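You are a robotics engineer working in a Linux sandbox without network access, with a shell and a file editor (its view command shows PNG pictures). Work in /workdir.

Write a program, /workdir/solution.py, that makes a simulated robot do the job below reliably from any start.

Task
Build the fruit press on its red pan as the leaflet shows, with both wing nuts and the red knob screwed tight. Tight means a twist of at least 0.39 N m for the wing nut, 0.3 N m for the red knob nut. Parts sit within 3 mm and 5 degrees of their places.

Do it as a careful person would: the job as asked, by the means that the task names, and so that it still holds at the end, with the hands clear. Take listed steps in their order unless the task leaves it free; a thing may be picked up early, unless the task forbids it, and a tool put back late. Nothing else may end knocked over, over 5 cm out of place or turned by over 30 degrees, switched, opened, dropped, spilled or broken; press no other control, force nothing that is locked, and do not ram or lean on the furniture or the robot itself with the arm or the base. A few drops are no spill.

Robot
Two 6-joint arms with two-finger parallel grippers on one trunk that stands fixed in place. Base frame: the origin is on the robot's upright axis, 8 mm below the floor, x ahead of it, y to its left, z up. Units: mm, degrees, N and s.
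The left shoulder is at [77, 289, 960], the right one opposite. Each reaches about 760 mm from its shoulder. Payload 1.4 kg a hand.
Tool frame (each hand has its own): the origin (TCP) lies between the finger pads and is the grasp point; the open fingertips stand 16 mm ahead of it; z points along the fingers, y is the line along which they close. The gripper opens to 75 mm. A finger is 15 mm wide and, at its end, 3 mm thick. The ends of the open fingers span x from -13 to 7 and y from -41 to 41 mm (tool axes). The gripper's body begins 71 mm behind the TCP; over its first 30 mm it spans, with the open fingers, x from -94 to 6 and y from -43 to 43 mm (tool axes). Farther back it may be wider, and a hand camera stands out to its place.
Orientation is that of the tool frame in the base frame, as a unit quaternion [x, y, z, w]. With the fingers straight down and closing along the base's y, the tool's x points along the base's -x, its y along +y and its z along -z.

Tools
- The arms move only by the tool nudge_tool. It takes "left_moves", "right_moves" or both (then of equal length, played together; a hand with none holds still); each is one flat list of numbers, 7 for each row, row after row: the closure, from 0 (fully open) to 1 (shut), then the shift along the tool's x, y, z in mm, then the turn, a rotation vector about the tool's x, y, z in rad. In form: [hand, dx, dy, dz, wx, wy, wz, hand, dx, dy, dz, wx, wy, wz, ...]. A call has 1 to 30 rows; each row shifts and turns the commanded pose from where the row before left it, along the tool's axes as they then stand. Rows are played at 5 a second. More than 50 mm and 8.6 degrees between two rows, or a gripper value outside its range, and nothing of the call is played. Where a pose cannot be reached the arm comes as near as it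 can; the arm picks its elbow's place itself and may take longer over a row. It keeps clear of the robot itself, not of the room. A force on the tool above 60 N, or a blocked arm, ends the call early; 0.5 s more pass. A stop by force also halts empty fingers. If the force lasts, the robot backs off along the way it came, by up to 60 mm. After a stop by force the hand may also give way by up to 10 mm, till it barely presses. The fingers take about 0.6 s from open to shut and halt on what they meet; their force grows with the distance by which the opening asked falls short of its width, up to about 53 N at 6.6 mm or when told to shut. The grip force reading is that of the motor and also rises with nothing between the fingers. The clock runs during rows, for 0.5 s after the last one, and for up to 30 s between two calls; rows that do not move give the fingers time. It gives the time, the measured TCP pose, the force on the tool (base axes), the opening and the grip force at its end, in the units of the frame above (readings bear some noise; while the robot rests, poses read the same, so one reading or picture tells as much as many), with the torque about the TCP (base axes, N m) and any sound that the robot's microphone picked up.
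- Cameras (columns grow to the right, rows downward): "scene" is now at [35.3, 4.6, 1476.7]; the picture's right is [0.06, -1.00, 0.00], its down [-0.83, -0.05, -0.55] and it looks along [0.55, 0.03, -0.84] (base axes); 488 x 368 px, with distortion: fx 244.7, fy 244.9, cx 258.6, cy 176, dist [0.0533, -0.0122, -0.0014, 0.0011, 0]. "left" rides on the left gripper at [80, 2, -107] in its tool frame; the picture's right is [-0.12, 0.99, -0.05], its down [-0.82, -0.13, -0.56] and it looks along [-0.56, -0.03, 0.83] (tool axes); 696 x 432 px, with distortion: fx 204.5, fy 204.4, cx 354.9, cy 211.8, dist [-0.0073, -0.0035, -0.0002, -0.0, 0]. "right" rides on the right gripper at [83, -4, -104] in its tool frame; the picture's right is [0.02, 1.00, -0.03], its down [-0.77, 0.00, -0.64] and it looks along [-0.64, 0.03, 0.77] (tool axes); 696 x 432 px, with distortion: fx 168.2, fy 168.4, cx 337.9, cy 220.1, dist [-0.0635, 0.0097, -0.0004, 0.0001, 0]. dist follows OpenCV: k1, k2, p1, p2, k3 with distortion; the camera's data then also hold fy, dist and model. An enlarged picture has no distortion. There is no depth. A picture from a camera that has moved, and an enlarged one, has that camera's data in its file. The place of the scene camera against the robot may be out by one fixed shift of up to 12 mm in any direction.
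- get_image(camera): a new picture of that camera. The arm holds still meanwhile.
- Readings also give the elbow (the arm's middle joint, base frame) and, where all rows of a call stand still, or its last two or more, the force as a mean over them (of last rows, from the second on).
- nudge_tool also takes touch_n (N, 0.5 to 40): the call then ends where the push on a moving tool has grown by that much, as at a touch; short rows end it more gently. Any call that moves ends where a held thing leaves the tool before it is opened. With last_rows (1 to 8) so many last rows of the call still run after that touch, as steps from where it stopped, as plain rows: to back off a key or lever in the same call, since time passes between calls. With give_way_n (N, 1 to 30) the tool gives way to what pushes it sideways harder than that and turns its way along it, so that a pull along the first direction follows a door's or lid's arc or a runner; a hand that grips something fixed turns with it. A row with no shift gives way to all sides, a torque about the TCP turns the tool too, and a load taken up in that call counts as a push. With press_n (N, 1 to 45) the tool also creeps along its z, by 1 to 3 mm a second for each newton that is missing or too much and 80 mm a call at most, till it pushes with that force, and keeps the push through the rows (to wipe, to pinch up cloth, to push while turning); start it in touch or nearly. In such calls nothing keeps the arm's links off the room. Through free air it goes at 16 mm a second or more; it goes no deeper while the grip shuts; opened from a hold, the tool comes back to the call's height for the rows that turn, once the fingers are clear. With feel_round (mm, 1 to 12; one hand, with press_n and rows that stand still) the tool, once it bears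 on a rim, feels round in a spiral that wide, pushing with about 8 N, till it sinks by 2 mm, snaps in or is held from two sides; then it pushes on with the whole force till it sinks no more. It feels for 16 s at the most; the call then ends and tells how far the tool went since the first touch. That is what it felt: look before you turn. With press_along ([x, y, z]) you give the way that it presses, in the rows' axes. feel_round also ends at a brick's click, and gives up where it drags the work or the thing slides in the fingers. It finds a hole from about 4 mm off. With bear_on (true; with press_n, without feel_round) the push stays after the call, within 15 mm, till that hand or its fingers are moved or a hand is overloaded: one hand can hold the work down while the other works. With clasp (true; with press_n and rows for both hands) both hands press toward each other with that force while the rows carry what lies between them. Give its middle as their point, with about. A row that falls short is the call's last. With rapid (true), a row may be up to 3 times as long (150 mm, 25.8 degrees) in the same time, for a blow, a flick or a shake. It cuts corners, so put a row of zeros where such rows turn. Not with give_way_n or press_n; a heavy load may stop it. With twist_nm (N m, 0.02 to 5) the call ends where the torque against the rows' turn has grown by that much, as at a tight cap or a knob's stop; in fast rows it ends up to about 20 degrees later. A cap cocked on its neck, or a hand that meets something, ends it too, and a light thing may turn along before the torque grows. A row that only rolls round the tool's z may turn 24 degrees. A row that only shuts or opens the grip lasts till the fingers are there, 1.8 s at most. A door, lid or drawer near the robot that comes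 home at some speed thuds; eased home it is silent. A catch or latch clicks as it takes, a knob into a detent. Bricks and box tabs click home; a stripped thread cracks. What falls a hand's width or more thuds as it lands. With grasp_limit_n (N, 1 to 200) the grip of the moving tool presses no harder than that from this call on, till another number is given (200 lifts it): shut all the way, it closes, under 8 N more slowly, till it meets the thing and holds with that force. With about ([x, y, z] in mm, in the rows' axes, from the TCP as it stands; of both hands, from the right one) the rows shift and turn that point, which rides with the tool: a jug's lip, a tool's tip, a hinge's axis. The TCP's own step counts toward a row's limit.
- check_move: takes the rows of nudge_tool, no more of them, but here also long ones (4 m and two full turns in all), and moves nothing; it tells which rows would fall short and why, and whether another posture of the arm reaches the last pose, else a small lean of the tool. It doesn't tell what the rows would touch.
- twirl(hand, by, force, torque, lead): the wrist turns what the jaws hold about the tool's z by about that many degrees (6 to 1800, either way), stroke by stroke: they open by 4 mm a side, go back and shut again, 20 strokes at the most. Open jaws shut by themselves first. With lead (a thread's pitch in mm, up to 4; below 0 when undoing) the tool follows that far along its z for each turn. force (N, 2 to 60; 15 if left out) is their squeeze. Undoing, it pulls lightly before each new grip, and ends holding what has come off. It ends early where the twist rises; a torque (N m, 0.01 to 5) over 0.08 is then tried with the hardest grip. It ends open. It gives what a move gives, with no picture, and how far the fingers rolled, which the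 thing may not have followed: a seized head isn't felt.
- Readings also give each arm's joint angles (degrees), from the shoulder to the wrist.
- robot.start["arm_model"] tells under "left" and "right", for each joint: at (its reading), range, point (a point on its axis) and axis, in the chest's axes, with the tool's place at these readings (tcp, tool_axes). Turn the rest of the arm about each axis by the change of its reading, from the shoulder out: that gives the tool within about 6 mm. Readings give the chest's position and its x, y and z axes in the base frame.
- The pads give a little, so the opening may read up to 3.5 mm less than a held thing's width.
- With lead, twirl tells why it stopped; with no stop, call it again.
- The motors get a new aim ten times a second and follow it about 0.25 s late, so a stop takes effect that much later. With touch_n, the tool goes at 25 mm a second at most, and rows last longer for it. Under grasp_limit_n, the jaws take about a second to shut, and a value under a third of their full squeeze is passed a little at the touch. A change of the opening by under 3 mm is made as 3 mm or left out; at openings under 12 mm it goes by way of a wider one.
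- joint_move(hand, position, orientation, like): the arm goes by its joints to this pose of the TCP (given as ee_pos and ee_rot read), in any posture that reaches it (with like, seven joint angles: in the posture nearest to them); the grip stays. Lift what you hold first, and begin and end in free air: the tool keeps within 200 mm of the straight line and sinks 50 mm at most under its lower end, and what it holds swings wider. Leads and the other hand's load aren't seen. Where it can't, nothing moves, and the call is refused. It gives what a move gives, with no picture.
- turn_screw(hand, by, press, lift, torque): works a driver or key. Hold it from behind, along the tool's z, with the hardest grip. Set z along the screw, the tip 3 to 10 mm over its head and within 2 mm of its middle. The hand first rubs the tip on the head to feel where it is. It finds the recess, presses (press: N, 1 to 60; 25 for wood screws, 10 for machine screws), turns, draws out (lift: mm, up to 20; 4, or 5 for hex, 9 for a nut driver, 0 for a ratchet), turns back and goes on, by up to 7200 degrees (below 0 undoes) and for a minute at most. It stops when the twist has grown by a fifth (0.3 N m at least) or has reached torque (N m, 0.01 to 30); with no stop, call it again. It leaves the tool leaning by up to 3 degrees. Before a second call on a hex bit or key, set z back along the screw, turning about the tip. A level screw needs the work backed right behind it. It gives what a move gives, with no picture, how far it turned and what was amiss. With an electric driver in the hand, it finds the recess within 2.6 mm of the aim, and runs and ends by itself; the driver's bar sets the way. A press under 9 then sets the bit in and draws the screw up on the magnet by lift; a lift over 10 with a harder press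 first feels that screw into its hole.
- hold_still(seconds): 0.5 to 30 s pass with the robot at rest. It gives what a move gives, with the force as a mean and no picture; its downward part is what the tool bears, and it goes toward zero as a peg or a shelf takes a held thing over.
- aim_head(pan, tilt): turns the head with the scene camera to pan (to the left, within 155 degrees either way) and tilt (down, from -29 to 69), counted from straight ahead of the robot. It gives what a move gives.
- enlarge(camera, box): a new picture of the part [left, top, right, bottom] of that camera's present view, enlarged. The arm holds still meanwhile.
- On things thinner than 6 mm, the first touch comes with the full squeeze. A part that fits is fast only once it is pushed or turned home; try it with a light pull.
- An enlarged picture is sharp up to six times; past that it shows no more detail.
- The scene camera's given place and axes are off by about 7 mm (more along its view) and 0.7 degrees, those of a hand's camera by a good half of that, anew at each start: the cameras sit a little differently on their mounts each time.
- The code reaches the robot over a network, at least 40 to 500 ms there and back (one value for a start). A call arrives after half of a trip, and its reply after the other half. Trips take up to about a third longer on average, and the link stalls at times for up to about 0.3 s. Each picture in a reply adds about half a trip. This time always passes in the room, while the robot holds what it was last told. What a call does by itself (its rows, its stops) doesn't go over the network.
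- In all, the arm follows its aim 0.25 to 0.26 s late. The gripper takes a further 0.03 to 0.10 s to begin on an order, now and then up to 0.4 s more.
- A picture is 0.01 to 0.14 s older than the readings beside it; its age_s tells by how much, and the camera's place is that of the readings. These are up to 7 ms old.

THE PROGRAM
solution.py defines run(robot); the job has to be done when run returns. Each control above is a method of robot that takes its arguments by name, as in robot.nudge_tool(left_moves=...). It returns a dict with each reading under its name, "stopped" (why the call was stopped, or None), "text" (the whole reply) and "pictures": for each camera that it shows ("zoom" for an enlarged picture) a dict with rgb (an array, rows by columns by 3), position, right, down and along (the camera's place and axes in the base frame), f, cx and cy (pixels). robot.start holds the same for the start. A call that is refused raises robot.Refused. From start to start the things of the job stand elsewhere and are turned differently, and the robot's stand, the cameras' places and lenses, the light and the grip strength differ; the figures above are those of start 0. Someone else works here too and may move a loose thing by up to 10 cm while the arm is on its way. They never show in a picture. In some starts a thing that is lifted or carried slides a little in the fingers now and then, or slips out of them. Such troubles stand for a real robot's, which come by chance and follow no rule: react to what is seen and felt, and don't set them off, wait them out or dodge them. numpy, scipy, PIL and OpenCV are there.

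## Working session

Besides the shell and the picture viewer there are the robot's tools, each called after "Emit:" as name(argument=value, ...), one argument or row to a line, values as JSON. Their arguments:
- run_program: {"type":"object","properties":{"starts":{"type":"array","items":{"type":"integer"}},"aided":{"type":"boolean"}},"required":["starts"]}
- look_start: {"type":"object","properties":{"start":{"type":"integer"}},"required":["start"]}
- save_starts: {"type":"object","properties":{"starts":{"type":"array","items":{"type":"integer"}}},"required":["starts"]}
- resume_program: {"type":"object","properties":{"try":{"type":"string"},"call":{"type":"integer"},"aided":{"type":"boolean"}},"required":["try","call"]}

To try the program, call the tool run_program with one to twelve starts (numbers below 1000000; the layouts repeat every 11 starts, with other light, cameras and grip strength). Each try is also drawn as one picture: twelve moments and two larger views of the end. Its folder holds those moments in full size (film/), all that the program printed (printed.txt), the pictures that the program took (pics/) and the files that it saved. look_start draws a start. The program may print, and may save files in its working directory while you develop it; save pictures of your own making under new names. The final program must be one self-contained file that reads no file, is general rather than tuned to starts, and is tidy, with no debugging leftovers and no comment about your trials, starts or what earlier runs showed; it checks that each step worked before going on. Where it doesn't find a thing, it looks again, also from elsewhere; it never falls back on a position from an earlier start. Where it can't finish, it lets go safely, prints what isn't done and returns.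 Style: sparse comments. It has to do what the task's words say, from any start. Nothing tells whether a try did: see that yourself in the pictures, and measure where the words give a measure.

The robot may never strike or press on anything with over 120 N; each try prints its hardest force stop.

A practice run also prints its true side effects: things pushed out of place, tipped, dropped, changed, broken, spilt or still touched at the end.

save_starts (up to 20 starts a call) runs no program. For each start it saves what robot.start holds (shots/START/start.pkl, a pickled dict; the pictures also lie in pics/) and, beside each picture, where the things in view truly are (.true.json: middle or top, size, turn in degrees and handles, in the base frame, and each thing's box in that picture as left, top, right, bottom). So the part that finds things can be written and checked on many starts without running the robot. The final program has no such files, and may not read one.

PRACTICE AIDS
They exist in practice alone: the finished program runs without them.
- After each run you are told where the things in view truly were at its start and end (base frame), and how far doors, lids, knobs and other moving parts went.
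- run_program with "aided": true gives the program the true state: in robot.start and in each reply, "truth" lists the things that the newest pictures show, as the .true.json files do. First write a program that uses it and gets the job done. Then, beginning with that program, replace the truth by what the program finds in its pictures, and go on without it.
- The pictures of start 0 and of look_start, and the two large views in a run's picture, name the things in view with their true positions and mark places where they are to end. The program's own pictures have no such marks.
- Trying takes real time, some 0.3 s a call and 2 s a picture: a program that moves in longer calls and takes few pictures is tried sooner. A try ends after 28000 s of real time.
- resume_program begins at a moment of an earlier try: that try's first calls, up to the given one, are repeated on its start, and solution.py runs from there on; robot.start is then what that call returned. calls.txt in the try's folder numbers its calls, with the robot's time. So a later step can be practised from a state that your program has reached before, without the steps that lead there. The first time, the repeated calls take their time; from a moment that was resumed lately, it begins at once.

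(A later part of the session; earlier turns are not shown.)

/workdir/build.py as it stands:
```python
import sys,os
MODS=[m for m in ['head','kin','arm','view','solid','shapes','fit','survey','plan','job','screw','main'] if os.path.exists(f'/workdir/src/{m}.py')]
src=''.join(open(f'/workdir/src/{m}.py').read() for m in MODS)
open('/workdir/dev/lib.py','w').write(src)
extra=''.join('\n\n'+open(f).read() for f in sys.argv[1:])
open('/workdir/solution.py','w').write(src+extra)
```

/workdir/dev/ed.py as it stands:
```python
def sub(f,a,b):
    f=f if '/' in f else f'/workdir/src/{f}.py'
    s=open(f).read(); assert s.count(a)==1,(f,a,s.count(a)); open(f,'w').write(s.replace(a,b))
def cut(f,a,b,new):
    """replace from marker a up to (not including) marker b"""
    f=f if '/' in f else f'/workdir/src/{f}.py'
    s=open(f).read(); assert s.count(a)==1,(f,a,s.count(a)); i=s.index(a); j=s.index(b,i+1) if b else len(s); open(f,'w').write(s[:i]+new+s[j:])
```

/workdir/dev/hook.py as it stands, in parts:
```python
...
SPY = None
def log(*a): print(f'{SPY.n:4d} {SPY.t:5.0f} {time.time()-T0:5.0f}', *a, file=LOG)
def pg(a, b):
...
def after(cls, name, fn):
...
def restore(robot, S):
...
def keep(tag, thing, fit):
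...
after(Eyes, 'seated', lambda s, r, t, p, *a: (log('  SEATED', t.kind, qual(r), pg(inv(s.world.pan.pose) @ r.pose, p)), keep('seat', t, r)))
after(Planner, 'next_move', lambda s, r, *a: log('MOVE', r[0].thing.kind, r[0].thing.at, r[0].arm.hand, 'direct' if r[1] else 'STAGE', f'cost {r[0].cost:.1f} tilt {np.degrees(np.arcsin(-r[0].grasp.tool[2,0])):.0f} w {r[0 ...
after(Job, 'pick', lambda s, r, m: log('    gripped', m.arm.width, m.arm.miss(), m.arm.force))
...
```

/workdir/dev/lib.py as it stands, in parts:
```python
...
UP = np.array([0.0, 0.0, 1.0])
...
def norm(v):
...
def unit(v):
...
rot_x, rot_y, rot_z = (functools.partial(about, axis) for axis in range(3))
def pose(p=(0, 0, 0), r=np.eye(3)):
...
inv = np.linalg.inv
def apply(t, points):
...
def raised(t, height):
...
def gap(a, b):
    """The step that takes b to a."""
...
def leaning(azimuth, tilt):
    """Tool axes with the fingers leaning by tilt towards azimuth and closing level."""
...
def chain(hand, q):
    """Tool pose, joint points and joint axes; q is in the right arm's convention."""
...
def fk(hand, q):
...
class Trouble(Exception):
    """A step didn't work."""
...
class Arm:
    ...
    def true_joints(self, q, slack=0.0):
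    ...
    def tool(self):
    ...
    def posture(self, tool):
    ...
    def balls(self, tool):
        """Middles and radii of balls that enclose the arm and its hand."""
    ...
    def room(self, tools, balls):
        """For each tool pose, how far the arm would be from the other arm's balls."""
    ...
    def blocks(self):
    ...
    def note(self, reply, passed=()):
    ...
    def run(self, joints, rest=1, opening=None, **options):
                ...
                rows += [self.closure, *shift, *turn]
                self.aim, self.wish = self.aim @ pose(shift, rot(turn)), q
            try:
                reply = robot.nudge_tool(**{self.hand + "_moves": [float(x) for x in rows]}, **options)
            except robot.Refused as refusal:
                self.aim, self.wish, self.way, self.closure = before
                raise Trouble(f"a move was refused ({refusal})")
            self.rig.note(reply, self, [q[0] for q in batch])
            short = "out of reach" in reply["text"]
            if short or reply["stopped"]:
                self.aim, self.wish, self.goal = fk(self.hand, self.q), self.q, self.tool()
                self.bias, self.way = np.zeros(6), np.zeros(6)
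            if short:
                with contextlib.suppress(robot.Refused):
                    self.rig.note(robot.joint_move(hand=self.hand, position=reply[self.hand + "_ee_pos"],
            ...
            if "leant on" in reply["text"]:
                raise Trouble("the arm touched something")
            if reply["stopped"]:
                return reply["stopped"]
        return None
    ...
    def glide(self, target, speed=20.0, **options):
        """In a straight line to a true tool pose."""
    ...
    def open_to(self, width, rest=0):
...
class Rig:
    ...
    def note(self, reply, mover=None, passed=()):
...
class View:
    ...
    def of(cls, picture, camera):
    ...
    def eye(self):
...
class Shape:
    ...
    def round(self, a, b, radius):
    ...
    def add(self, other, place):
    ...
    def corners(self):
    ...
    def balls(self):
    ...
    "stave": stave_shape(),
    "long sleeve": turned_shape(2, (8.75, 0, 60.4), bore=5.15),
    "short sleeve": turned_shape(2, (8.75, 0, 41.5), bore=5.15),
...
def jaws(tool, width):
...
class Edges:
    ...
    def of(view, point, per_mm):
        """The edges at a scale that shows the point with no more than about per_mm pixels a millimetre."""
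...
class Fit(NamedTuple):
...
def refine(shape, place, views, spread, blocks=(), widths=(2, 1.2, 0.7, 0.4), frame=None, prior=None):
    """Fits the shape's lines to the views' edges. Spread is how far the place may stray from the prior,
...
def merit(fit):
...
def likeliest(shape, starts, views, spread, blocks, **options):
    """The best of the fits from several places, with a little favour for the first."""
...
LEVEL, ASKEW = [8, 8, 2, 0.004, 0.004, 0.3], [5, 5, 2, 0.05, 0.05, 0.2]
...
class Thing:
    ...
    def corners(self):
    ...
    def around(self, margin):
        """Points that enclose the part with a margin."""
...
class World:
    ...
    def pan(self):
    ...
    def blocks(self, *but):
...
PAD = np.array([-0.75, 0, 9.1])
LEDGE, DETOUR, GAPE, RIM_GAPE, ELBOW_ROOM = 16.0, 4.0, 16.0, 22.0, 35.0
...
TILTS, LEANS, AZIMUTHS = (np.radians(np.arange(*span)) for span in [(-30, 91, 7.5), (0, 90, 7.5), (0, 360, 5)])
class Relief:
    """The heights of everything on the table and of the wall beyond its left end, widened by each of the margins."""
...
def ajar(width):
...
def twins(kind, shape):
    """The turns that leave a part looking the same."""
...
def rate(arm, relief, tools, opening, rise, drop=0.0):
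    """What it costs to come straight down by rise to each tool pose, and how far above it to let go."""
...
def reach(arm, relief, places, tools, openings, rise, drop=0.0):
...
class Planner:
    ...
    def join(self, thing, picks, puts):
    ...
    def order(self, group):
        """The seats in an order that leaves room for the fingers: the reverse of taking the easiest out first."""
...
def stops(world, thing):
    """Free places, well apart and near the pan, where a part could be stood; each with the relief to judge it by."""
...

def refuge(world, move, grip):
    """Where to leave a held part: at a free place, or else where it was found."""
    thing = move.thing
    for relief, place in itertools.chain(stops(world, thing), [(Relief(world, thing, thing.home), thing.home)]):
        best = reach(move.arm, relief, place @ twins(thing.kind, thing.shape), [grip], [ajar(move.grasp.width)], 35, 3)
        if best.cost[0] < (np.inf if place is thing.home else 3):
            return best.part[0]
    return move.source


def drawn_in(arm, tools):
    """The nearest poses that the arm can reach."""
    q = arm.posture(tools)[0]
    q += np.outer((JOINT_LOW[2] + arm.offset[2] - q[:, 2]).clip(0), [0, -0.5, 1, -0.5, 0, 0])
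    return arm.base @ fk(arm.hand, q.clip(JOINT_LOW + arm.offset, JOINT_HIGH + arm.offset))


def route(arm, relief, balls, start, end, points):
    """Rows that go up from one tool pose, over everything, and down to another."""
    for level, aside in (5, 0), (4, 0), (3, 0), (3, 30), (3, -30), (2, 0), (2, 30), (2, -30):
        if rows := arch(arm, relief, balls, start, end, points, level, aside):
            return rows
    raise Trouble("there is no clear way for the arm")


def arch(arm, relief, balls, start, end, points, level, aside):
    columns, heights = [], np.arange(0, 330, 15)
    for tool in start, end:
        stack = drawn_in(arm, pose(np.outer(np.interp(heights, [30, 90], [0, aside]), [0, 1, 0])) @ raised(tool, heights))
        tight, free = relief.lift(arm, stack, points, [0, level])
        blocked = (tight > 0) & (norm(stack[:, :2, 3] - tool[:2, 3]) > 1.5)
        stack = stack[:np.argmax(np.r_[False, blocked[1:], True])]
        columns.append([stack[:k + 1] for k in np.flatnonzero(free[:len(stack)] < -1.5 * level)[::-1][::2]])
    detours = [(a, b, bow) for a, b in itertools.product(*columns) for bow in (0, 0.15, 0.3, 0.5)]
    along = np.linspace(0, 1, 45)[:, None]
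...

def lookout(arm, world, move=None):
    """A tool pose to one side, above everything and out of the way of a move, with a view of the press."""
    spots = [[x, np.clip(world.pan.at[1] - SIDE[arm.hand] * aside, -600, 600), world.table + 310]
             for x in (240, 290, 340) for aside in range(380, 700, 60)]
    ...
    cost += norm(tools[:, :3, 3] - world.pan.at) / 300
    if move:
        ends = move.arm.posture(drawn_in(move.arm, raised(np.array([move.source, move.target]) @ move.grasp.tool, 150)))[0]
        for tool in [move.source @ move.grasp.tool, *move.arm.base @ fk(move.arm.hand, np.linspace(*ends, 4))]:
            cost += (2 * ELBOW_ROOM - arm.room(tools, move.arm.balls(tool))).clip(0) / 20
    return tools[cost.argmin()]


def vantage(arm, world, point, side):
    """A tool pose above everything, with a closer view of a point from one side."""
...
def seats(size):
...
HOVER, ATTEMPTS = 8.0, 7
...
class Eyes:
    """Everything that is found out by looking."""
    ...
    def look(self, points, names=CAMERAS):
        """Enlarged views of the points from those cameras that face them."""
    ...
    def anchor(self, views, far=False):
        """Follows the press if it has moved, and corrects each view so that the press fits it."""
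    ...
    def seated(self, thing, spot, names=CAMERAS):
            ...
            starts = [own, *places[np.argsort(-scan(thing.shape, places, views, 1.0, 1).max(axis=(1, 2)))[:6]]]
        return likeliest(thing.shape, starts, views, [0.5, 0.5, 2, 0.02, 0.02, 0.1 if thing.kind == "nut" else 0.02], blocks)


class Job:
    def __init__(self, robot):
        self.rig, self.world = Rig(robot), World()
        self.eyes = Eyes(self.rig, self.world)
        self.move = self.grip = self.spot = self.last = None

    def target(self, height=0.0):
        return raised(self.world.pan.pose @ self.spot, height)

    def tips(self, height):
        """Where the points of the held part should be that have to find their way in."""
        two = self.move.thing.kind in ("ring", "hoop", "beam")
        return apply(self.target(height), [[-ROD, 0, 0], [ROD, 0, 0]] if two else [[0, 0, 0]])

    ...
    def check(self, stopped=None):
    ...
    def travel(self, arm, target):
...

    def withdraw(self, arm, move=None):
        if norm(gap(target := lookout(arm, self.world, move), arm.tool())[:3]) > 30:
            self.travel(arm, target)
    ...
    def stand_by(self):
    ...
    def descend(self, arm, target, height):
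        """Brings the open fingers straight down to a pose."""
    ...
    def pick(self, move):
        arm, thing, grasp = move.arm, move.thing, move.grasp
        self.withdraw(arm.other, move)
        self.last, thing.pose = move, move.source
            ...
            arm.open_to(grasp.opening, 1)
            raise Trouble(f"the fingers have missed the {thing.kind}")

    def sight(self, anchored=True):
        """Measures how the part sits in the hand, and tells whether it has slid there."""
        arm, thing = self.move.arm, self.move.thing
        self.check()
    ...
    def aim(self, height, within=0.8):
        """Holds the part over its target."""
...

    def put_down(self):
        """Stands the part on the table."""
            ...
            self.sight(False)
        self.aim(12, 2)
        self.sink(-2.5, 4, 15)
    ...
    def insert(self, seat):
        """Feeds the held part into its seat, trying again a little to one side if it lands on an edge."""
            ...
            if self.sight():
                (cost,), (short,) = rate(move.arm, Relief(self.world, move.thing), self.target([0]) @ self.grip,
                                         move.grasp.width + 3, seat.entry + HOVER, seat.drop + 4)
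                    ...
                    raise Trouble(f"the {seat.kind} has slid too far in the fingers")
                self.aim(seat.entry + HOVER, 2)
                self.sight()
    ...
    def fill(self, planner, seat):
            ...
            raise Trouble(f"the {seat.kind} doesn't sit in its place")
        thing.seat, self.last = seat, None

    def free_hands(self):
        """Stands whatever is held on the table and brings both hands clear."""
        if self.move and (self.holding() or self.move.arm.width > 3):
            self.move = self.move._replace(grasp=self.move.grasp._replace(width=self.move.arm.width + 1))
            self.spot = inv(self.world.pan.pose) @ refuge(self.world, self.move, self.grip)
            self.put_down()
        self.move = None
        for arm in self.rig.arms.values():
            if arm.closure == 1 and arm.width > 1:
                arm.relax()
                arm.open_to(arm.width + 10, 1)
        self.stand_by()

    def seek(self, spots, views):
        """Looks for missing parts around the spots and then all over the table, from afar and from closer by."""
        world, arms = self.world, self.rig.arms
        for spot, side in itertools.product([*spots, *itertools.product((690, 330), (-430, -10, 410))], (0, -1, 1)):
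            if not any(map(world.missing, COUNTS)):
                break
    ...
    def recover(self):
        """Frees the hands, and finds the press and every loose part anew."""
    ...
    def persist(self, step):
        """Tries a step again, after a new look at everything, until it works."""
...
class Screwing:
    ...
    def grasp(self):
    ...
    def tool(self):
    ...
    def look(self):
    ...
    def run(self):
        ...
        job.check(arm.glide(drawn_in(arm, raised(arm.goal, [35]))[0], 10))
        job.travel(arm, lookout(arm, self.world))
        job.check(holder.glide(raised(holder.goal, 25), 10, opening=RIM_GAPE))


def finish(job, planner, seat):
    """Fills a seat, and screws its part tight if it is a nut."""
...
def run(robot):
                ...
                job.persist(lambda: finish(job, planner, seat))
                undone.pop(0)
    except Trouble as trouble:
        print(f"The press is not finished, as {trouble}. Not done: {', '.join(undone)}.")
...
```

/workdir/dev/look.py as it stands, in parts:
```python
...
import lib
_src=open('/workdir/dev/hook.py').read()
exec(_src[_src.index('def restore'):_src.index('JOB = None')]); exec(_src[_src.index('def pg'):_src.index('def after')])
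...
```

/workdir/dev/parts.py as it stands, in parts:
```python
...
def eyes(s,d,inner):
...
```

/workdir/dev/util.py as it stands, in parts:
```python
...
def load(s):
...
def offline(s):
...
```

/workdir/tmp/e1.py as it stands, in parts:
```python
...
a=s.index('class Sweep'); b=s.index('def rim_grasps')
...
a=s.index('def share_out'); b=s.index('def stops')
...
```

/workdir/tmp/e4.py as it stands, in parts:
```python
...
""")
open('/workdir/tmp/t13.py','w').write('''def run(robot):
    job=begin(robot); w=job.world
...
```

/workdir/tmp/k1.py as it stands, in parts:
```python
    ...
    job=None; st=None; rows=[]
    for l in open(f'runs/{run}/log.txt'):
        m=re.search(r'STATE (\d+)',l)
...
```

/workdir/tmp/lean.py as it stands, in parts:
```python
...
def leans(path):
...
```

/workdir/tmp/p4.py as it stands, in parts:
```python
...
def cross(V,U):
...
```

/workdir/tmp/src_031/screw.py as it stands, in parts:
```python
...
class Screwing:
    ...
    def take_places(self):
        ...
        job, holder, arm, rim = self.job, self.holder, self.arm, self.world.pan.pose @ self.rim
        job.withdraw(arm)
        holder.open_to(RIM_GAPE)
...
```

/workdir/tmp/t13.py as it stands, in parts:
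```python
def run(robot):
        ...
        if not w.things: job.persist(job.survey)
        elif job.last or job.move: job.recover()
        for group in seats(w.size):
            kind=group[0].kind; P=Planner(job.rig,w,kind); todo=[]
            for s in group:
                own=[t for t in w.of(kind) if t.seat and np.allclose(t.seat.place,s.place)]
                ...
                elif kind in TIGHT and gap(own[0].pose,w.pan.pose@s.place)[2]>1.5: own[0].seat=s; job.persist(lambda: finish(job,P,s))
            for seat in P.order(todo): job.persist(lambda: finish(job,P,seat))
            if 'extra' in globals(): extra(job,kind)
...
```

```bash
cd /workdir && cat > tmp/lean2.py <<'E'
import sys; sys.path.insert(0,'tmp')
from lean import *
for run in sorted(glob.glob('runs/02[6-9]*')+glob.glob('runs/03*')):
    if not os.path.exists(run+'/log.txt'): continue
    L=open(run+'/log.txt').read()
    for kind in ('long sleeve','plate','knob'):
        m=re.findall(r'^ *(\d+) .*SEATED '+kind,L,re.M)
        if m:
            try: k,o=leans(f'{run}/look{m[-1] if kind!="knob" else m[0]}_seat.pkl')
            except Exception as e: print(run,'err',repr(e)[:50]); continue
            print(run[5:],k[:5],' '.join(f'{b}'.replace('0.','') for a,b in o),flush=True)
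E
python3 tmp/lean2.py; awk '$1>=112 && $1<=138' runs/034_start11/log.txt | cut -c1-140
```

```text
029_start14 long  82/25/29  64/38/50  74/20/34  77/32/34  80/29/23  71/34/31  78/42/28  49/20/23 
029_start14 plate 73/23/40  68/31/39  73/22/29  72/18/24  73/26/25  64/33/29  74/32/32  70/27/35 
029_start16 long  77/45/39  79/27/52  66/16/21  65/37/32  81/37/38  82/33/25  80/23/23  78/27/27 
029_start16 plate 81/33/37  75/38/44  71/19/24  63/26/27  73/32/24  70/27/30  71/32/20  70/29/26 
029_start16 knob 84/53/78  47/25/00  00/16/00+ 00/00/00  00/00/00  00/00/00  00/00/00  78/29/42 
029_start17 long  84/32/47  80/26/53  85/18/25  75/58/35  83/36/31  82/27/25  80/25/22  79/37/37 
029_start17 plate 77/33/39  66/24/33  70/26/28  70/32/32  71/25/20  31/24/66- 62/24/18  70/34/35 
029_start17 knob 57/33/51  73/26/35  79/21/36  00/00/00  75/19/52  65/39/39  73/22/30  63/25/36 
029_start19 long  85/29/38  81/45/56  82/33/34  76/20/23  77/22/26  72/42/34  83/47/34  81/21/31 
029_start19 plate 75/38/43  78/40/45  76/27/33  69/34/21  76/27/26  70/43/26  73/37/30  52/20/19 
031_start11 long  76/32/30  69/43/51  71/25/27  63/34/32  71/26/34  66/37/29  80/33/35  73/28/32 
031_start11 plate 70/35/45  65/35/34  73/24/36  66/28/27  70/28/29  68/36/29  69/29/36  71/26/24 
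031_start12 long  00/00/00  00/20/00+ 94/20/12  69/31/19  71/32/32  85/74/71  93/37/28  00/00/00 
031_start12 plate 73/29/28  75/38/50  69/19/23  65/25/25  74/20/23  70/32/28  18/24/35- 65/28/33 
031_start20 long  80/15/31  64/34/42  78/29/32  72/29/37  79/21/27  76/41/34  84/29/42  70/36/35 
031_start20 plate 71/29/41  71/34/32  70/21/32  69/32/23  70/25/23  74/32/23  74/28/29  72/28/26 
031_start21 long  74/28/25  70/42/49  69/34/32  57/25/22  71/18/22  69/41/30  78/28/41  76/30/28 
031_start21 plate 65/29/36  66/33/25  63/20/36  57/26/19  66/26/29  68/33/25  70/31/38  71/27/25 
031_start21 knob 00/00/00  43/27/00+ 70/00/37  67/25/36  00/00/00  00/00/00  00/00/00  00/00/00 
034_start11 long  33/71/22+ 73/36/52  73/29/30  66/24/22  73/36/36  67/46/37  78/29/37  75/31/32 
034_start12 long  73/21/32  75/33/50  78/21/18  66/51/28  81/23/20  80/33/33  77/20/20  79/21/39 
034_start12 plate 67/21/31  72/39/49  68/26/20  67/26/24  75/23/25  68/31/29  70/19/21  66/28/37 
034_start13 long  02/14/12- 35/13/08  74/29/18  65/32/23  77/32/66  86/16/18  00/00/00  06/06/01 
034_start13 plate 77/34/28  76/32/38  72/22/22  65/29/30  74/32/22  72/25/21  70/24/22  64/28/30 
034_start13 knob 64/00/43  68/28/00  00/25/00+ 00/00/00  00/00/00  00/00/00  00/00/00  69/31/23 
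034_start20 long  77/30/29  69/41/44  72/36/48  68/21/22  75/38/36  74/39/27  79/21/42  75/25/19 
034_start20 plate 70/32/40  72/29/35  72/20/32  68/29/24  72/22/24  67/34/27  75/40/34  71/25/27 
034_start20 knob 54/25/21  61/40/62  93/31/77  76/31/29  72/36/30  00/00/18- 78/65/25  68/33/32 
 112   213   363     anchor q0.56 s2.1 [ 0.3 -0.1  0.3][-0.  -0.   0.2]
 112   213   363   SEATED stave q0.78 s2.0 [-0.6 -0.   0.6][-0.3 -0.1 -1.4]
 112   213   363 STATE 112 
 112   213   370 MOVE stave [ 459.7 -122.4  751.8] left direct cost 8.6 tilt 45 w 31.5 short 5.4
 118   229   379     standing q0.77 s1.0 [0.1 2.4 1.1][-0.  -0.1  3. ]
 121   234   381     descended [-0.3  0.2 -0.7][ 0.1  0.2 -0.3] [-0.1  0.   0.4]
 122   236   383     gripped 30.4 [-0.2  0.5 -0.5] [ 0.2 -1.1  1.7]
 126   241   390     anchor q0.55 s2.0 [0.4 0.1 0.6][ 0.  -0.  -0.4]
 126   241   391     in_hand q0.75 s2.1 [ 2.3 -1.3 -1.7][2.  1.  0.3]
 130   250   398     aimed [-0.4  0.4 -2.7] [-0.2 -0.3  0.7]
 132   256   408     SHAKEN
 132   256   408     sink 5.4 [ 3.  -0.9  4.3] [-1.  -0.9  1. ] 30.4
 133   257   410     sink 5.4 [ 3.  -0.9  4.2] [ 0.6 -0.4  0.7] 30.4
 138   260   416     anchor q0.47 s1.9 [ 1.   0.6 -0.6][ 0.  -0.  -0.1]
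 138   260   417   SEATED stave q0.71 s1.6 [ 0.5 -0.5 -0.3][0.6 0.3 0.9]
 138   260   417 STATE 138 
 138   260   422 MOVE stave [ 560.4 -179.7  752.5] right STAGE cost 0.7 tilt 23 w 31.5 short 0.0
```

```bash
cd /workdir && sed -n '560,580p' runs/034_start12/calls.txt | cut -c1-200; python3 - <<'E'
import sys; sys.path.insert(0,'dev')
from look import *
for n in (552,568,570,571,572,573,574,576):
    job=restore(None,pickle.load(open(f'runs/034_start12/state{n}.pkl','rb'))); a=job.rig.arms['right']; w=job.world
    print(n,'q',np.degrees(a.q),'wish',np.degrees(a.wish),'tool',a.tool()[:3,3],'z',a.tool()[:3,2]*10,'F',a.force)
    P=chain('right',a.true_joints(a.q))[1]; print('    pts',apply(a.base,P)[1:5].round(0).tolist(), 'nut',job.move and job.move.thing.at)
print(np.degrees(a.offset),a.base[:3,3],w.plinth[:3,3],w.table,w.pan.at)
E
COLS=3 SZ=520 python3 dev/look.py 034_start12 558_stand 566_hand 579_end 2>&1 | tail -3; ls runs/034_start12/*end*
```

```text
560 1121.2 s nudge_tool
561 1122.9 s nudge_tool
562 1124.6 s nudge_tool
563 1130.2 s nudge_tool
564 1130.6 s enlarge
565 1130.9 s enlarge
566 1131.2 s enlarge
567 1133.2 s nudge_tool
568 1134.1 s joint_move
569 1139.5 s nudge_tool
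570 1140.4 s joint_move
571 1143.7 s nudge_tool
572 1147.2 s nudge_tool
573 1150.8 s nudge_tool
574 1154.7 s nudge_tool
575 1157.4 s nudge_tool
576 1158.3 s joint_move
577 1158.5 s enlarge
578 1158.7 s enlarge
579 1159.0 s enlarge
552 q [-58.8  11.5  82.8  74.1 -58.1 -82. ] wish [-58.9  11.7  82.5  74.4 -58.  -82.2] tool [ 340.9 -535.  1052.9] z [ 7.7  3.8 -5.1] F [-0.2 -0.5 -0.7]
    pts [[75.0, -320.0, 950.0], [98.0, -366.0, 1209.0], [226.0, -580.0, 1249.0], [233.0, -588.0, 1176.0]] nut None
568 q [ 45.3  71.3  45.7  83.8 -10.2  16.3] wish [ 45.4  71.2  45.6  84.4 -10.3  16.2] tool [304.3  -4.9 776.4] z [-4.  -1.7 -9. ] F [-2.5 -2.6  0.1]
    pts [[78.0, -289.0, 950.0], [253.0, -110.0, 1035.0], [426.0, 63.0, 975.0], [406.0, 41.0, 907.0]] nut [284.  -22.4 764.2]
570 q [ 33.8  32.2 119.   65.9   0.2  -1.9] wish [ 33.8  32.6 119.2  65.2   0.2  -1.9] tool [ 183.2 -226.4  832.5] z [-5.3 -3.7 -7.7] F [-0.1  0.6  0.4]
    pts [[81.0, -292.0, 950.0], [195.0, -212.0, 1175.0], [338.0, -119.0, 989.0], [299.0, -146.0, 932.0]] nut [302.7  -5.3 753.3]
571 q [ 33.5  33.6 118.8  65.8   0.3  -1.9] wish [ 32.9  39.8 119.5  59.3   0.3  -1.8] tool [ 182.2 -228.1  829.3] z [-5.4 -3.8 -7.5] F [-4.2 -2.1  7.1]
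    pts [[81.0, -292.0, 950.0], [200.0, -210.0, 1171.0], [340.0, -120.0, 981.0], [300.0, -148.0, 926.0]] nut [ 177.3 -230.7  810.4]
572 q [ 33.2  29.9 118.   70.1   0.2  -1.8] wish [ 33.2  29.9 118.   70.1   0.2  -1.8] tool [ 183.1 -228.1  851. ] z [-5.4 -3.7 -7.6] F [ 0.5 -0.3  0.1]
    pts [[81.0, -292.0, 950.0], [188.0, -218.0, 1180.0], [341.0, -122.0, 1004.0], [301.0, -149.0, 948.0]] nut [ 176.  -232.6  807.4]
573 q [ 33.5  33.6 118.9  65.3   0.8  -2. ] wish [ 32.9  39.8 119.5  59.3   0.3  -1.8] tool [ 184.1 -229.3  827.7] z [-5.3 -3.8 -7.6] F [-3.7 -1.6  7. ]
    pts [[81.0, -292.0, 950.0], [200.0, -210.0, 1171.0], [340.0, -120.0, 981.0], [300.0, -148.0, 925.0]] nut [ 176.9 -232.5  829. ]
574 q [ 33.3  33.5 119.   65.8   0.5  -1.9] wish [ 32.9  39.8 119.5  59.3   0.3  -1.8] tool [ 182.5 -229.6  829.6] z [-5.4 -3.8 -7.5] F [-2.  -1.6  6.7]
    pts [[81.0, -292.0, 950.0], [200.0, -210.0, 1172.0], [340.0, -121.0, 982.0], [300.0, -149.0, 926.0]] nut [ 178.1 -233.9  805.7]
576 q [ 33.   19.3 111.3  86.9   0.7  -1.9] wish [ 33.   19.2 111.3  87.2   0.7  -1.9] tool [ 184.1 -227.8  931.1] z [-5.3 -3.7 -7.6] F [ 0.3 -0.4 -0.7]
    pts [[81.0, -292.0, 950.0], [151.0, -243.0, 1200.0], [340.0, -122.0, 1086.0], [301.0, -148.0, 1030.0]] nut [ 176.2 -234.2  807.7]
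[-0.   0.3  0.5  3.  -0.   1.7] [ 25.2  -5.5 -11.8] [153.7  -0.4 851.8] 743.3220062809843 [ 387.4 -156.4  760.5]
runs/034_start12/look579_end.pkl
```

View /workdir/runs/034_start12/film.png

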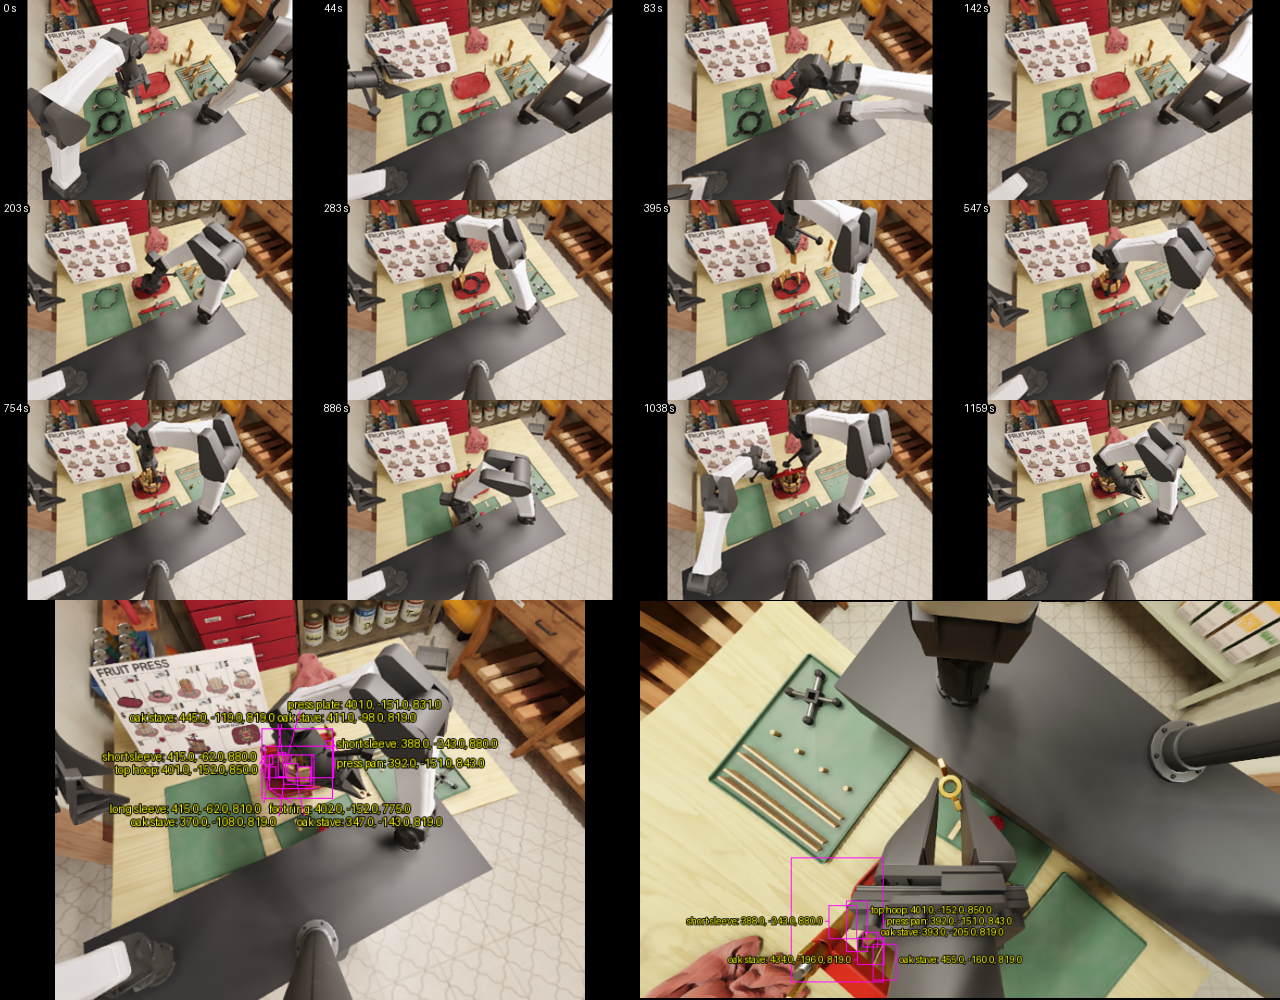

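```bash
cd /workdir && rm -rf tmp/src_034 && cp -r src tmp/src_034
python3 - <<'E'
import sys; sys.path.insert(0,'dev')
from ed import *
# arm: leaning resets the command
cut('arm','            short = "out of reach" in reply["text"]','            if reply["stopped"]:\n                return','''            amiss = "out of reach" in reply["text"] or "leant on" in reply["text"]
            if amiss or reply["stopped"]:
                self.aim, self.wish, self.goal = fk(self.hand, self.q), self.q, self.tool()
                self.bias, self.way = np.zeros(6), np.zeros(6)
            if amiss:
                with contextlib.suppress(robot.Refused):
                    self.rig.note(robot.joint_move(hand=self.hand, position=reply[self.hand + "_ee_pos"],
                                                   orientation=reply[self.hand + "_ee_rot"],
                                                   like=reply[self.hand + "_joint angles"]))
                raise Trouble("the arm fell short or touched something")
''')
# plan
cut('plan','def refuge(','def drawn_in(','''def refuge(world, move, grip):
    """Where to leave a held part: at a free place or else where it was found, and upright if the arm can hold it so."""
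    thing, grips = move.thing, [grip, move.grasp.tool]
    options = [(np.inf, move.source, move.grasp.tool)]
    for relief, place in itertools.chain(stops(world, thing), [(Relief(world, thing, thing.home), thing.home)]):
        best = reach(move.arm, relief, place @ twins(thing.kind, thing.shape), grips, [ajar(move.grasp.width)] * 2, 35, 3)
        options += zip(best.cost + [0, 12] + 5 * (place is thing.home), best.part, grips)
        if best.cost[0] < 3:
            break
    _, level, tool = min(options, key=lambda option: option[0])
    place = level @ tool @ inv(grip)
    return raised(place, apply(level, thing.shape.corners)[:, 2].min() - apply(place, thing.shape.corners)[:, 2].min())


def prod(rig, world, thing):
    """Which arm pushes a leaning stave upright with its shut fingertips, and from which tool pose to which."""
    top = thing.shape.corners[:, 2].max() * UP
    there = apply(world.pan.pose @ thing.seat.place, top)
    way = unit((there - apply(thing.pose, top)) * [1, 1, 0])
    axes = np.vstack([leaning(AZIMUTHS[::2], tilt) for tilt in TILTS[2:-3]])
    fingers = np.vstack([apply(at, shape.skin) for shape, at in jaws(pose(-PAD), 0)]) @ np.swapaxes(axes, 1, 2)
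    low = fingers[..., 2].min(axis=1)
    tip, ahead = [np.where(fingers[..., 2] < low[:, None] + depth, fingers @ way, -np.inf).max(axis=1) for depth in (5, 10)]
    ends = pose(there - np.outer(ahead + 7, way) - np.outer(low + 10, UP), axes) @ pose(-PAD)
    starts, reliefs, arms = pose(-15 * way) @ ends, [Relief(world), Relief(world, thing)], list(rig.arms.values())
    costs = np.array([ahead - tip + sum(rate(arm, relief, tools, 0, 25)[0] for relief, tools in zip(reliefs, (starts, ends)))
                      for arm in arms])
    if np.isinf(costs.min()):
        raise Trouble("no arm can reach the stave that leans")
    which, k = np.unravel_index(costs.argmin(), costs.shape)
    return arms[which], starts[k], ends[k]


''')
cut('plan','def lookout(','    spots = [[x, np.clip','''def lookout(arm, world, work=()):
    """A tool pose to one side, above everything, with a view of the press and clear of the other arm's way between two poses."""
''')
cut('plan','    if move:\n        ends = move.arm','    return tools[cost.argmin()]\n\n\ndef vantage','''    if len(work):
        other = arm.other
        ends = other.posture(drawn_in(other, raised(np.array(work), 150)))[0]
        for tool in [work[0], *other.base @ fk(other.hand, np.linspace(*ends, 4))]:
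            cost += (2 * ELBOW_ROOM - arm.room(tools, other.balls(tool))).clip(0) / 20
''')
# job
sub('job','''    def withdraw(self, arm, move=None):
        if norm(gap(target := lookout(arm, self.world, move), arm.tool())[:3]) > 30:''','''    def withdraw(self, arm, work=()):
        if norm(gap(target := lookout(arm, self.world, work), arm.tool())[:3]) > 30:''')
sub('job','self.withdraw(arm.other, move)','self.withdraw(arm.other, [move.source @ grasp.tool, move.target @ grasp.tool])')
sub('job','''            raise Trouble(f"the fingers have missed the {thing.kind}")
''','''            raise Trouble(f"the fingers have missed the {thing.kind}")
        overhang = self.world.plinth[0, 3] + 12 - thing.corners()[:, 0].min()
        for shift in (8 * UP, [overhang, 0, 4]) if overhang > 0 else ():
            self.check(arm.glide(pose(shift) @ arm.goal, 5))
''')
sub('job','''        return likeliest(thing.shape, starts, views, [0.5, 0.5, 2, 0.02, 0.02, 0.1 if thing.kind == "nut" else 0.02], blocks)
''','''        return likeliest(thing.shape, starts, views, [0.5, 0.5, 2, 0.02, 0.02, 0.1 if thing.kind == "nut" else 0.02], blocks)

    def askew(self, staves):
        """Those of the staves that have tipped against a wall of their pocket."""
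        world, found = self.world, []
        views = self.look(np.vstack([world.pan.corners(), *[thing.around(15) for thing in staves]]))
        self.anchor(views)
        for thing in staves:
            starts = world.pan.pose @ thing.seat.place @ pose(r=rot_x(np.radians([0, -6.5, 6.5])))
            straight, *others = [refine(thing.shape, start, views, [0.5] * 3 + [0.01] * 3, world.blocks(thing)) for start in starts]
            fit = max(others, key=merit)
            if merit(fit) > max(merit(straight) + 0.06, 0.28):
                thing.pose = fit.pose
                found.append(thing)
        return found
''')
cut('job','    def put_down(self):','        self.aim(12, 2)','''    def reachable(self, relief, rise, drop):
        """After a slide in the fingers, how far above its target the part has to be let go."""
        (cost,), (short,) = rate(self.move.arm, relief, self.target([0]) @ self.grip, self.move.grasp.width + 3, rise, drop + 4)
        if np.isinf(cost):
            raise Trouble(f"the {self.move.thing.kind} has slid too far in the fingers")
        return short

    def put_down(self):
        """Stands the part on the table."""
        thing, slid = self.move.thing, False
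        self.travel(self.move.arm, self.target(25) @ self.grip)
        with contextlib.suppress(Trouble):
            slid = self.sight(False)
        if slid:
            self.reachable(Relief(self.world, thing, self.target()), 20, 0)
''')
cut('job','                (cost,), (short,) = rate(move.arm','                self.aim(seat.entry + HOVER, 2)','''                short = self.reachable(Relief(self.world, move.thing), seat.entry + HOVER, seat.drop)
''')
sub('job','''        thing.seat, self.last = seat, None
''','''        thing.seat, self.last = seat, None
        self.withdraw(move.arm)

    def straighten(self):
        """Pushes upright any stave that has come to lean."""
        staves = [thing for thing in self.world.of("stave") if thing.seat]
        for _ in range(ATTEMPTS):
            askew = staves and self.eyes.askew(staves)
            if not askew:
                return
            arm, start, end = prod(self.rig, self.world, askew[0])
            self.withdraw(arm.other, [start, end])
            arm.open_to(0)
            self.travel(arm, raised(start, 25))
            self.descend(arm, start, 20)
            self.check(arm.glide(end, 1.5) or arm.glide(start, 8))
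            askew[0].pose = self.world.pan.pose @ askew[0].seat.place
            self.withdraw(arm)
        raise Trouble("a stave keeps leaning")
''')
sub('screw','''        job.check(holder.glide(raised(holder.goal, 25), 10, opening=RIM_GAPE))
''','''        job.check(holder.glide(raised(holder.goal, 25), 10, opening=RIM_GAPE))
        job.withdraw(holder)
''')
sub('screw','job.travel(arm, lookout(arm, self.world))','job.withdraw(arm)')
sub('main','''                undone.pop(0)
''','''                job.persist(job.straighten)
                undone.pop(0)
''')
sub('tmp/t13.py','for seat in P.order(todo): job.persist(lambda: finish(job,P,seat))','for seat in P.order(todo): job.persist(lambda: finish(job,P,seat)); job.persist(job.straighten)')
sub('tmp/t13.py','        elif job.last or job.move: job.recover()\n','        else:\n            if job.last or job.move: job.recover()\n            job.stand_by(); job.persist(job.straighten)\n')
sub('dev/hook.py',"after(Planner, 'next_move'","after(Eyes, 'askew', lambda s, r, st: (log('  ASKEW', [pg(inv(s.world.pan.pose @ t.seat.place) @ t.pose, np.eye(4)) + str(t.seat.place[:2, 3]) for t in r]), r and print(SPY.n, 'askew', len(r)), keep('lean', s.world.pan, Fit(s.world.pan.pose, 0, 0, 1))))\nafter(Planner, 'next_move'")
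E
python3 build.py dev/hook.py tmp/t13.py && cat > tmp/d4.py <<'E'
import sys,time,glob; sys.path.insert(0,'dev')
from look import *
# can every stave be prodded in every layout, at each stage?
for L in range(11):
    rig,w=offline(L); S=seats(w.size); row=[]
    for g,group in enumerate(S):
        for seat,t in zip(group,w.of(group[0].kind)): t.seat=seat; t.pose=w.pan.pose@seat.place
        if g in (2,4,9):
            out=''
            for t in w.of('stave'):
                for lean in ((6.5,-6.5) if g==2 else (-6.5,)):
                    t.pose=w.pan.pose@t.seat.place@pose(r=rot_x(np.radians(lean)))
                    try:
                        a,s,e=prod(rig,w,t); out+=' %s%.0f'%(a.hand[0],rate(a,Relief(w),s[None],0,25)[0][0])
                    except Trouble: out+=' --'
                t.pose=w.pan.pose@t.seat.place
            row.append(out)
    print(L,' |'.join(row),flush=True)
E
time python3 tmp/d4.py
```

```text
0  -- l2 l2 l1 l2 l2 l1 l1 -- l2 l1 l2 l2 l2 l3 l1 | l2 l2 l2 l2 l2 -- r12 l12 | -- -- -- -- -- -- -- --
1  l12 r2 r1 r2 l2 r2 r2 l2 l13 l2 r2 l2 r2 l2 r2 l2 | l2 r2 r2 l2 l2 r2 r2 r2 | -- -- -- -- -- -- -- --
2  -- r2 l2 r2 l2 r2 l2 r2 r12 l2 r2 l2 l2 l2 l2 r2 | r2 r2 l2 r2 r2 r2 l2 r2 | -- -- -- -- -- -- -- --
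3  l12 l2 l2 r2 l2 l2 l2 l2 l2 l2 l2 l2 l2 l2 l2 l2 | r2 r2 l2 l2 r2 -- l2 l2 | -- -- -- -- -- -- -- --
4  -- r2 l1 r1 l2 r2 r1 l1 -- l2 r1 r1 r2 r1 r1 l2 | r2 r2 l2 l2 l2 r2 r2 l2 | -- -- -- -- -- -- -- --
5  l12 r2 l2 r2 l2 r2 l2 l2 r12 l2 r2 l2 l2 l2 l2 r2 | r2 r2 l2 r2 r2 r2 r2 r2 | -- -- -- -- -- -- -- --
6  l12 r2 l2 r2 l2 r2 l2 r2 r5 l2 r2 l2 l2 l2 l2 r2 | l2 r2 l2 r2 r2 l2 r2 r2 | -- -- -- -- -- -- -- --
7  -- r2 l2 r2 l2 l2 l2 l2 -- l2 l1 l2 l3 l2 l3 l2 | l2 r2 l2 l2 l2 -- l2 l2 | -- -- -- -- -- -- -- --
8  l12 l2 l2 r2 l2 l2 l2 l2 l12 l2 l1 l2 l2 l2 l4 l2 | l2 r2 l2 l2 l2 l12 l2 l2 | -- -- -- -- -- -- -- --
9  -- l2 l1 l1 l2 l1 l1 l1 -- l2 l1 l2 l1 l2 l2 l1 | l2 l2 l2 l2 l2 l2 l2 l2 | -- -- -- -- -- -- -- --
10  -- l2 l1 l1 l2 l1 l1 l1 -- l2 l1 l1 l1 l2 l2 l1 | l2 l2 l2 l2 l2 l12 l2 l2 | -- -- -- -- -- -- -- --
real	1m5.105s
user	1m2.139s
sys	0m2.914s
```

```bash
cd /workdir && python3 - <<'E'
import sys; sys.path.insert(0,'dev')
from ed import *
cut('plan','    tip, ahead = [np.where','    if np.isinf(costs.min()):\n        raise Trouble("no arm can reach the stave','''    tip, ahead = [np.where(fingers[..., 2] < low[:, None] + depth, fingers @ way, -np.inf).max(axis=1) for depth in (4, 8)]
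    middle = there - np.outer(ahead + 7, way) - np.outer(low + 8, UP)
    ends = np.vstack([pose(middle + aside * np.cross(UP, way), axes) @ pose(-PAD) for aside in (0, -11, 11)])
    starts, reliefs, arms = pose(-14 * way) @ ends, [Relief(world), Relief(world, thing)], list(rig.arms.values())
    costs = np.add.outer([0, 2, 2], ahead - tip).ravel() + [
        sum(rate(arm, relief, tools, 0, 25)[0] for relief, tools in zip(reliefs, (starts, ends))) for arm in arms]
''')
sub('tmp/d4.py','(2,4,9)','(2,4,7)')
E
python3 build.py dev/hook.py tmp/t13.py && time python3 tmp/d4.py
```

```text
0  l2 l2 l2 r2 l2 l2 l2 l2 l2 l2 l2 l2 l2 l2 l2 l2 | l2 r2 l2 l2 l2 l2 r5 l2 | -- -- l12 l12 -- -- -- --
1  l2 l2 l2 r2 l2 r2 l2 l2 l6 l2 r2 l2 r2 r2 r2 l2 | l2 r2 r2 l2 r2 r2 r2 r2 | -- l5 l5 l5 -- -- -- --
2  l2 r2 l2 r2 l2 l2 l2 l2 r2 l2 r2 l2 l2 l2 l2 l2 | r2 r2 l2 l2 l2 r2 r2 r2 | -- r12 l5 l12 -- -- -- --
3  l2 l2 l2 r2 l2 l2 r2 l2 l5 l2 l2 l2 l2 l2 l2 r2 | l2 r2 l2 l2 l2 l2 l2 l2 | -- r5 l2 l5 -- -- -- --
4  l2 l2 l2 r2 l2 r2 l2 l2 r2 l2 r2 l2 r2 l2 l2 l2 | l2 r2 r2 l2 l2 r2 l2 l2 | -- l12 r12 l12 -- -- -- --
5  l2 r2 l2 r2 l2 r2 l2 l2 r2 r2 r2 l2 l2 l2 r2 l2 | r2 r2 r2 l2 r2 r2 r2 r2 | -- r2 r5 l12 -- -- -- --
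6  l5 r2 l2 r2 r2 r2 l2 l2 r5 l2 r2 l2 l2 l2 l2 l2 | r2 r2 r2 l2 r2 l2 r2 r2 | -- r2 r2 l5 -- l5 l2 l12
7  l2 l2 l2 r2 l2 l2 l2 l2 l2 l2 l2 l2 l2 l2 l2 l2 | l2 r2 l2 l2 l2 l2 l2 l2 | -- l12 r12 l12 -- -- -- --
8  l2 l2 l2 r2 l2 l2 l2 l2 l2 l2 l2 l2 l2 l2 l2 l2 | l2 r2 l2 l2 l2 l2 l5 l2 | -- r5 r2 l5 -- -- -- --
9  l2 l2 l2 l2 l2 l2 l2 l2 l2 l2 l2 l2 l3 l2 l2 l2 | l2 l2 l2 l2 l2 l2 l2 l2 | -- -- l12 -- -- -- -- --
10  l2 l2 l2 l2 l2 l2 l2 l2 l2 l2 l2 l2 l2 l2 l2 l2 | l2 l2 l2 l2 l2 l2 l2 l2 | -- r12 l12 l12 -- -- -- --
real	1m44.004s
user	1m40.429s
sys	0m3.509s
```

```bash
cd /workdir && awk '$1>=628 && $1<=690' runs/034_start20/log.txt | grep -v "anchor\|STATE" | cut -c1-150 | head -40; grep -h "left the tool" runs/*/log.txt | cut -c1-160; grep -h "TROUBLE" runs/02[5-9]*/log.txt runs/03*/log.txt | sed 's/^ *[0-9]* *[0-9]* *[0-9]* //; s/\[.*//' | sort | uniq -c | sort -rn
```

```text
 630  1363  1692     PRESS MOVED [488.5 154.4 762.2] 92.2
 630  1363  1693   SEATED nut q0.68 s0.8 [ 0.9  1.3 -1.2][ 0.2  0.1 32.4]
 630  1363  1693     pan [([481.0, 150.0, 839.0], -89.0)]
 630  1363  1693   BORE 0.60 held 4.3 [-1.5  0.3  0.4][-0.1  0.8  0.4] [ 0.8  0.8 -0.9]
 633  1374  1719 MOVE nut [259.6 179.8 748.5] left direct cost 2.5 tilt -15 w 18.7 short 0.0
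 637  1382  1724     standing q0.14 s1.4 [ 2.7 -2.8 -0.3][-0.   0.   4.3]
 637  1382  1724 TROUBLE the nut is no longer where it was ['persist', '<lambda>', 'finish', 'fill', 'pick']
 652  1390  1738     standing q0.81 s1.0 [-0.2 -0.1  0.2][ 0. -0. -0.]
 652  1390  1738     standing q0.72 s2.0 [-0.3 -0.2  0. ][ 0.  -0.1  0. ]
 652  1390  1738     standing q0.08 s2.0 [ 0.7 -8.9  0.9][-0.  -0.  -2.9]
 652  1390  1738   SEEK [[259.6 179.8 748.5]]
 654  1390  1751   FOUND nut [279.2 137.  748.5] up 1.00 least 0.42 q0.70 s2.0
 654  1390  1751 MOVE nut [279.2 137.  748.5] left direct cost 3.0 tilt -30 w 18.7 short 0.0
 658  1416  1761     standing q0.62 s1.6 [ 0.5  1.3 -0.7][ 0.1 -0.1  0. ]
 663  1426  1767     descended [ 0.7 -1.7 -3.8][-0.8 -0.   0.1] [ 1.7 -2.5  4.5]
 664  1428  1769     gripped 17.6 [-0.2 -0.9 -2.3] [0.7 0.5 1.6]
 669  1436  1781     in_hand q0.64 s2.5 [4.6 0.4 0.3][ 0.6  0.7 -0.5]
 670  1441  1784     aimed [ 0.2 -0.2  1.3] [-0.2 -1.   0.4]
 671  1443  1789     sink 7.5 [ 0.3  0.5 -0. ] [ 0.8  0.2 -1.1] 17.6
 672  1444  1792     sink 5.0 [-0.1  0.5 -0.9] [-0.3 -0.2 -0.9] 17.6
 677  1448  1801   SEATED nut q0.64 s2.9 [-0.  -0.3  5. ][-0.7 -0.5  0.5]
 677  1448  1802 SCREW nut left [ 15. -55.  35.]
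 684  1472  1813     descended [ 0.3  0.8 -0.7][-0.2  0.1  0.1] [-0.1  0.5  0.2]
 688  1478  1819   SEATED nut q0.66 s2.0 [-0.   0.1  5.1][ 0.9 -0.1  0.2]
 688  1478  1819     pan [([481.0, 150.0, 839.0], -89.0)]
 461   795   989   !! nudge_tool stopped in row 5 (right hand): the held thing left the tool; the commanded pose is now the measured one ['stopped in row 5 (rig
 805  1852  2114   !! nudge_tool stopped in row 22 (right hand): the held thing left the tool; the commanded pose is now the measured one ['the left forearm lea
<run_path>.Trouble: the arm was stopped (stopped in row 22 (right hand): the held thing left the tool; the commanded pose is now the measured one)
 684  1264  1625   !! nudge_tool stopped in row 6 (right hand): the held thing left the tool; the commanded pose is now the measured one ['stopped in row 6 (rig
 684  1264  1625 TROUBLE the arm was stopped (stopped in row 6 (right hand): the held thing left the tool; the commanded pose is now the measured one) ['run', '
 686  1265  1632   !! nudge_tool stopped in row 1 (right hand): the held thing left the tool; the commanded pose is now the measured one ['stopped in row 1 (rig
 724  1323  1711   !! nudge_tool stopped in row 4 (right hand): the held thing left the tool; the commanded pose is now the measured one ['stopped in row 4 (rig
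 724  1323  1711 TROUBLE the arm was stopped (stopped in row 4 (right hand): the held thing left the tool; the commanded pose is now the measured one) ['run', '
 766  1385  1808   !! nudge_tool stopped in row 4 (right hand): the held thing left the tool; the commanded pose is now the measured one ['stopped in row 4 (rig
 766  1385  1808 TROUBLE the arm was stopped (stopped in row 4 (right hand): the held thing left the tool; the commanded pose is now the measured one) ['run', '
 810  1450  1890   !! nudge_tool stopped in row 5 (right hand): the held thing left the tool; the commanded pose is now the measured one ['stopped in row 5 (rig
 810  1450  1890 TROUBLE the arm was stopped (stopped in row 5 (right hand): the held thing left the tool; the commanded pose is now the measured one) ['run', '
 851  1510  1971   !! nudge_tool stopped in row 3 (right hand): the held thing left the tool; the commanded pose is now the measured one ['stopped in row 3 (rig
 851  1510  1971 TROUBLE the arm was stopped (stopped in row 3 (right hand): the held thing left the tool; the commanded pose is now the measured one) ['run', '
 633  1359  1729   !! nudge_tool stopped in row 4 (left hand): the held thing left the tool; the commanded pose is now the measured one ['stopped in row 4 (left
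 633  1359  1729 TROUBLE the arm was stopped (stopped in row 4 (left hand): the held thing left the tool; the commanded pose is now the measured one) ['run', 's
 682  1447  1901   !! nudge_tool stopped in row 4 (left hand): the held thing left the tool; the commanded pose is now the measured one ['stopped in row 4 (left
 682  1447  1901 TROUBLE the arm was stopped (stopped in row 4 (left hand): the held thing left the tool; the commanded pose is now the measured one) ['run', 's
 731  1535  2065   !! nudge_tool stopped in row 4 (left hand): the held thing left the tool; the commanded pose is now the measured one ['stopped in row 4 (left
 731  1535  2065 TROUBLE the arm was stopped (stopped in row 4 (left hand): the held thing left the tool; the commanded pose is now the measured one) ['run', 's
 781  1624  2236   !! nudge_tool stopped in row 4 (left hand): the held thing left the tool; the commanded pose is now the measured one ['stopped in row 4 (left
 781  1624  2236 TROUBLE the arm was stopped (stopped in row 4 (left hand): the held thing left the tool; the commanded pose is now the measured one) ['run', 's
 831  1715  2398   !! nudge_tool stopped in row 4 (left hand): the held thing left the tool; the commanded pose is now the measured one ['stopped in row 4 (left
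 831  1715  2398 TROUBLE the arm was stopped (stopped in row 4 (left hand): the held thing left the tool; the commanded pose is now the measured one) ['run', 's
 880  1803  2560   !! nudge_tool stopped in row 3 (left hand): the held thing left the tool; the commanded pose is now the measured one ['stopped in row 3 (left
 880  1803  2560 TROUBLE the arm was stopped (stopped in row 3 (left hand): the held thing left the tool; the commanded pose is now the measured one) ['run', 's
 929  1890  2729   !! nudge_tool stopped in row 3 (left hand): the held thing left the tool; the commanded pose is now the measured one ['stopped in row 3 (left
 929  1890  2729 TROUBLE the arm was stopped (stopped in row 3 (left hand): the held thing left the tool; the commanded pose is now the measured one) ['run', 's
     11 TROUBLE the arm touched something 
      7 TROUBLE there is no clear way for the arm 
      7 TROUBLE the hoop doesn't sit in its place 
      5 TROUBLE the arm was stopped (stopped in row 4 (left hand): the held thing left the tool; the commanded pose is now the measured one) 
      5 TROUBLE no arm can bring a nut to its place 
      4 TROUBLE the arm fell short 
      3 TROUBLE the fingers have met something 
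      2 TROUBLE the stave doesn't sit in its place 
      2 TROUBLE the ring has slid too far in the fingers 
      2 TROUBLE the arms can't both hold the pan and turn the nut 
      2 TROUBLE the arm was stopped (stopped in row 4 (right hand): the held thing left the tool; the commanded pose is now the measured one) 
      2 TROUBLE the arm was stopped (stopped in row 3 (left hand): the held thing left the tool; the commanded pose is now the measured one) 
      1 TROUBLE the plate is no longer where it was 
      1 TROUBLE the plate doesn't sit in its place 
      1 TROUBLE the nut is no longer where it was 
      1 TROUBLE the long sleeve is no longer where it was 
      1 TROUBLE the long sleeve doesn't sit in its place 
      1 TROUBLE the knob is no longer where it was 
      1 TROUBLE the handle is no longer where it was 
      1 TROUBLE the arm was stopped (stopped in row 6 (right hand): the held thing left the tool; the commanded pose is now the measured one) 
      1 TROUBLE the arm was stopped (stopped in row 5 (right hand): the held thing left the tool; the commanded pose is now the measured one) 
      1 TROUBLE the arm was stopped (stopped in row 3 (right hand): the held thing left the tool; the commanded pose is now the measured one) 
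```

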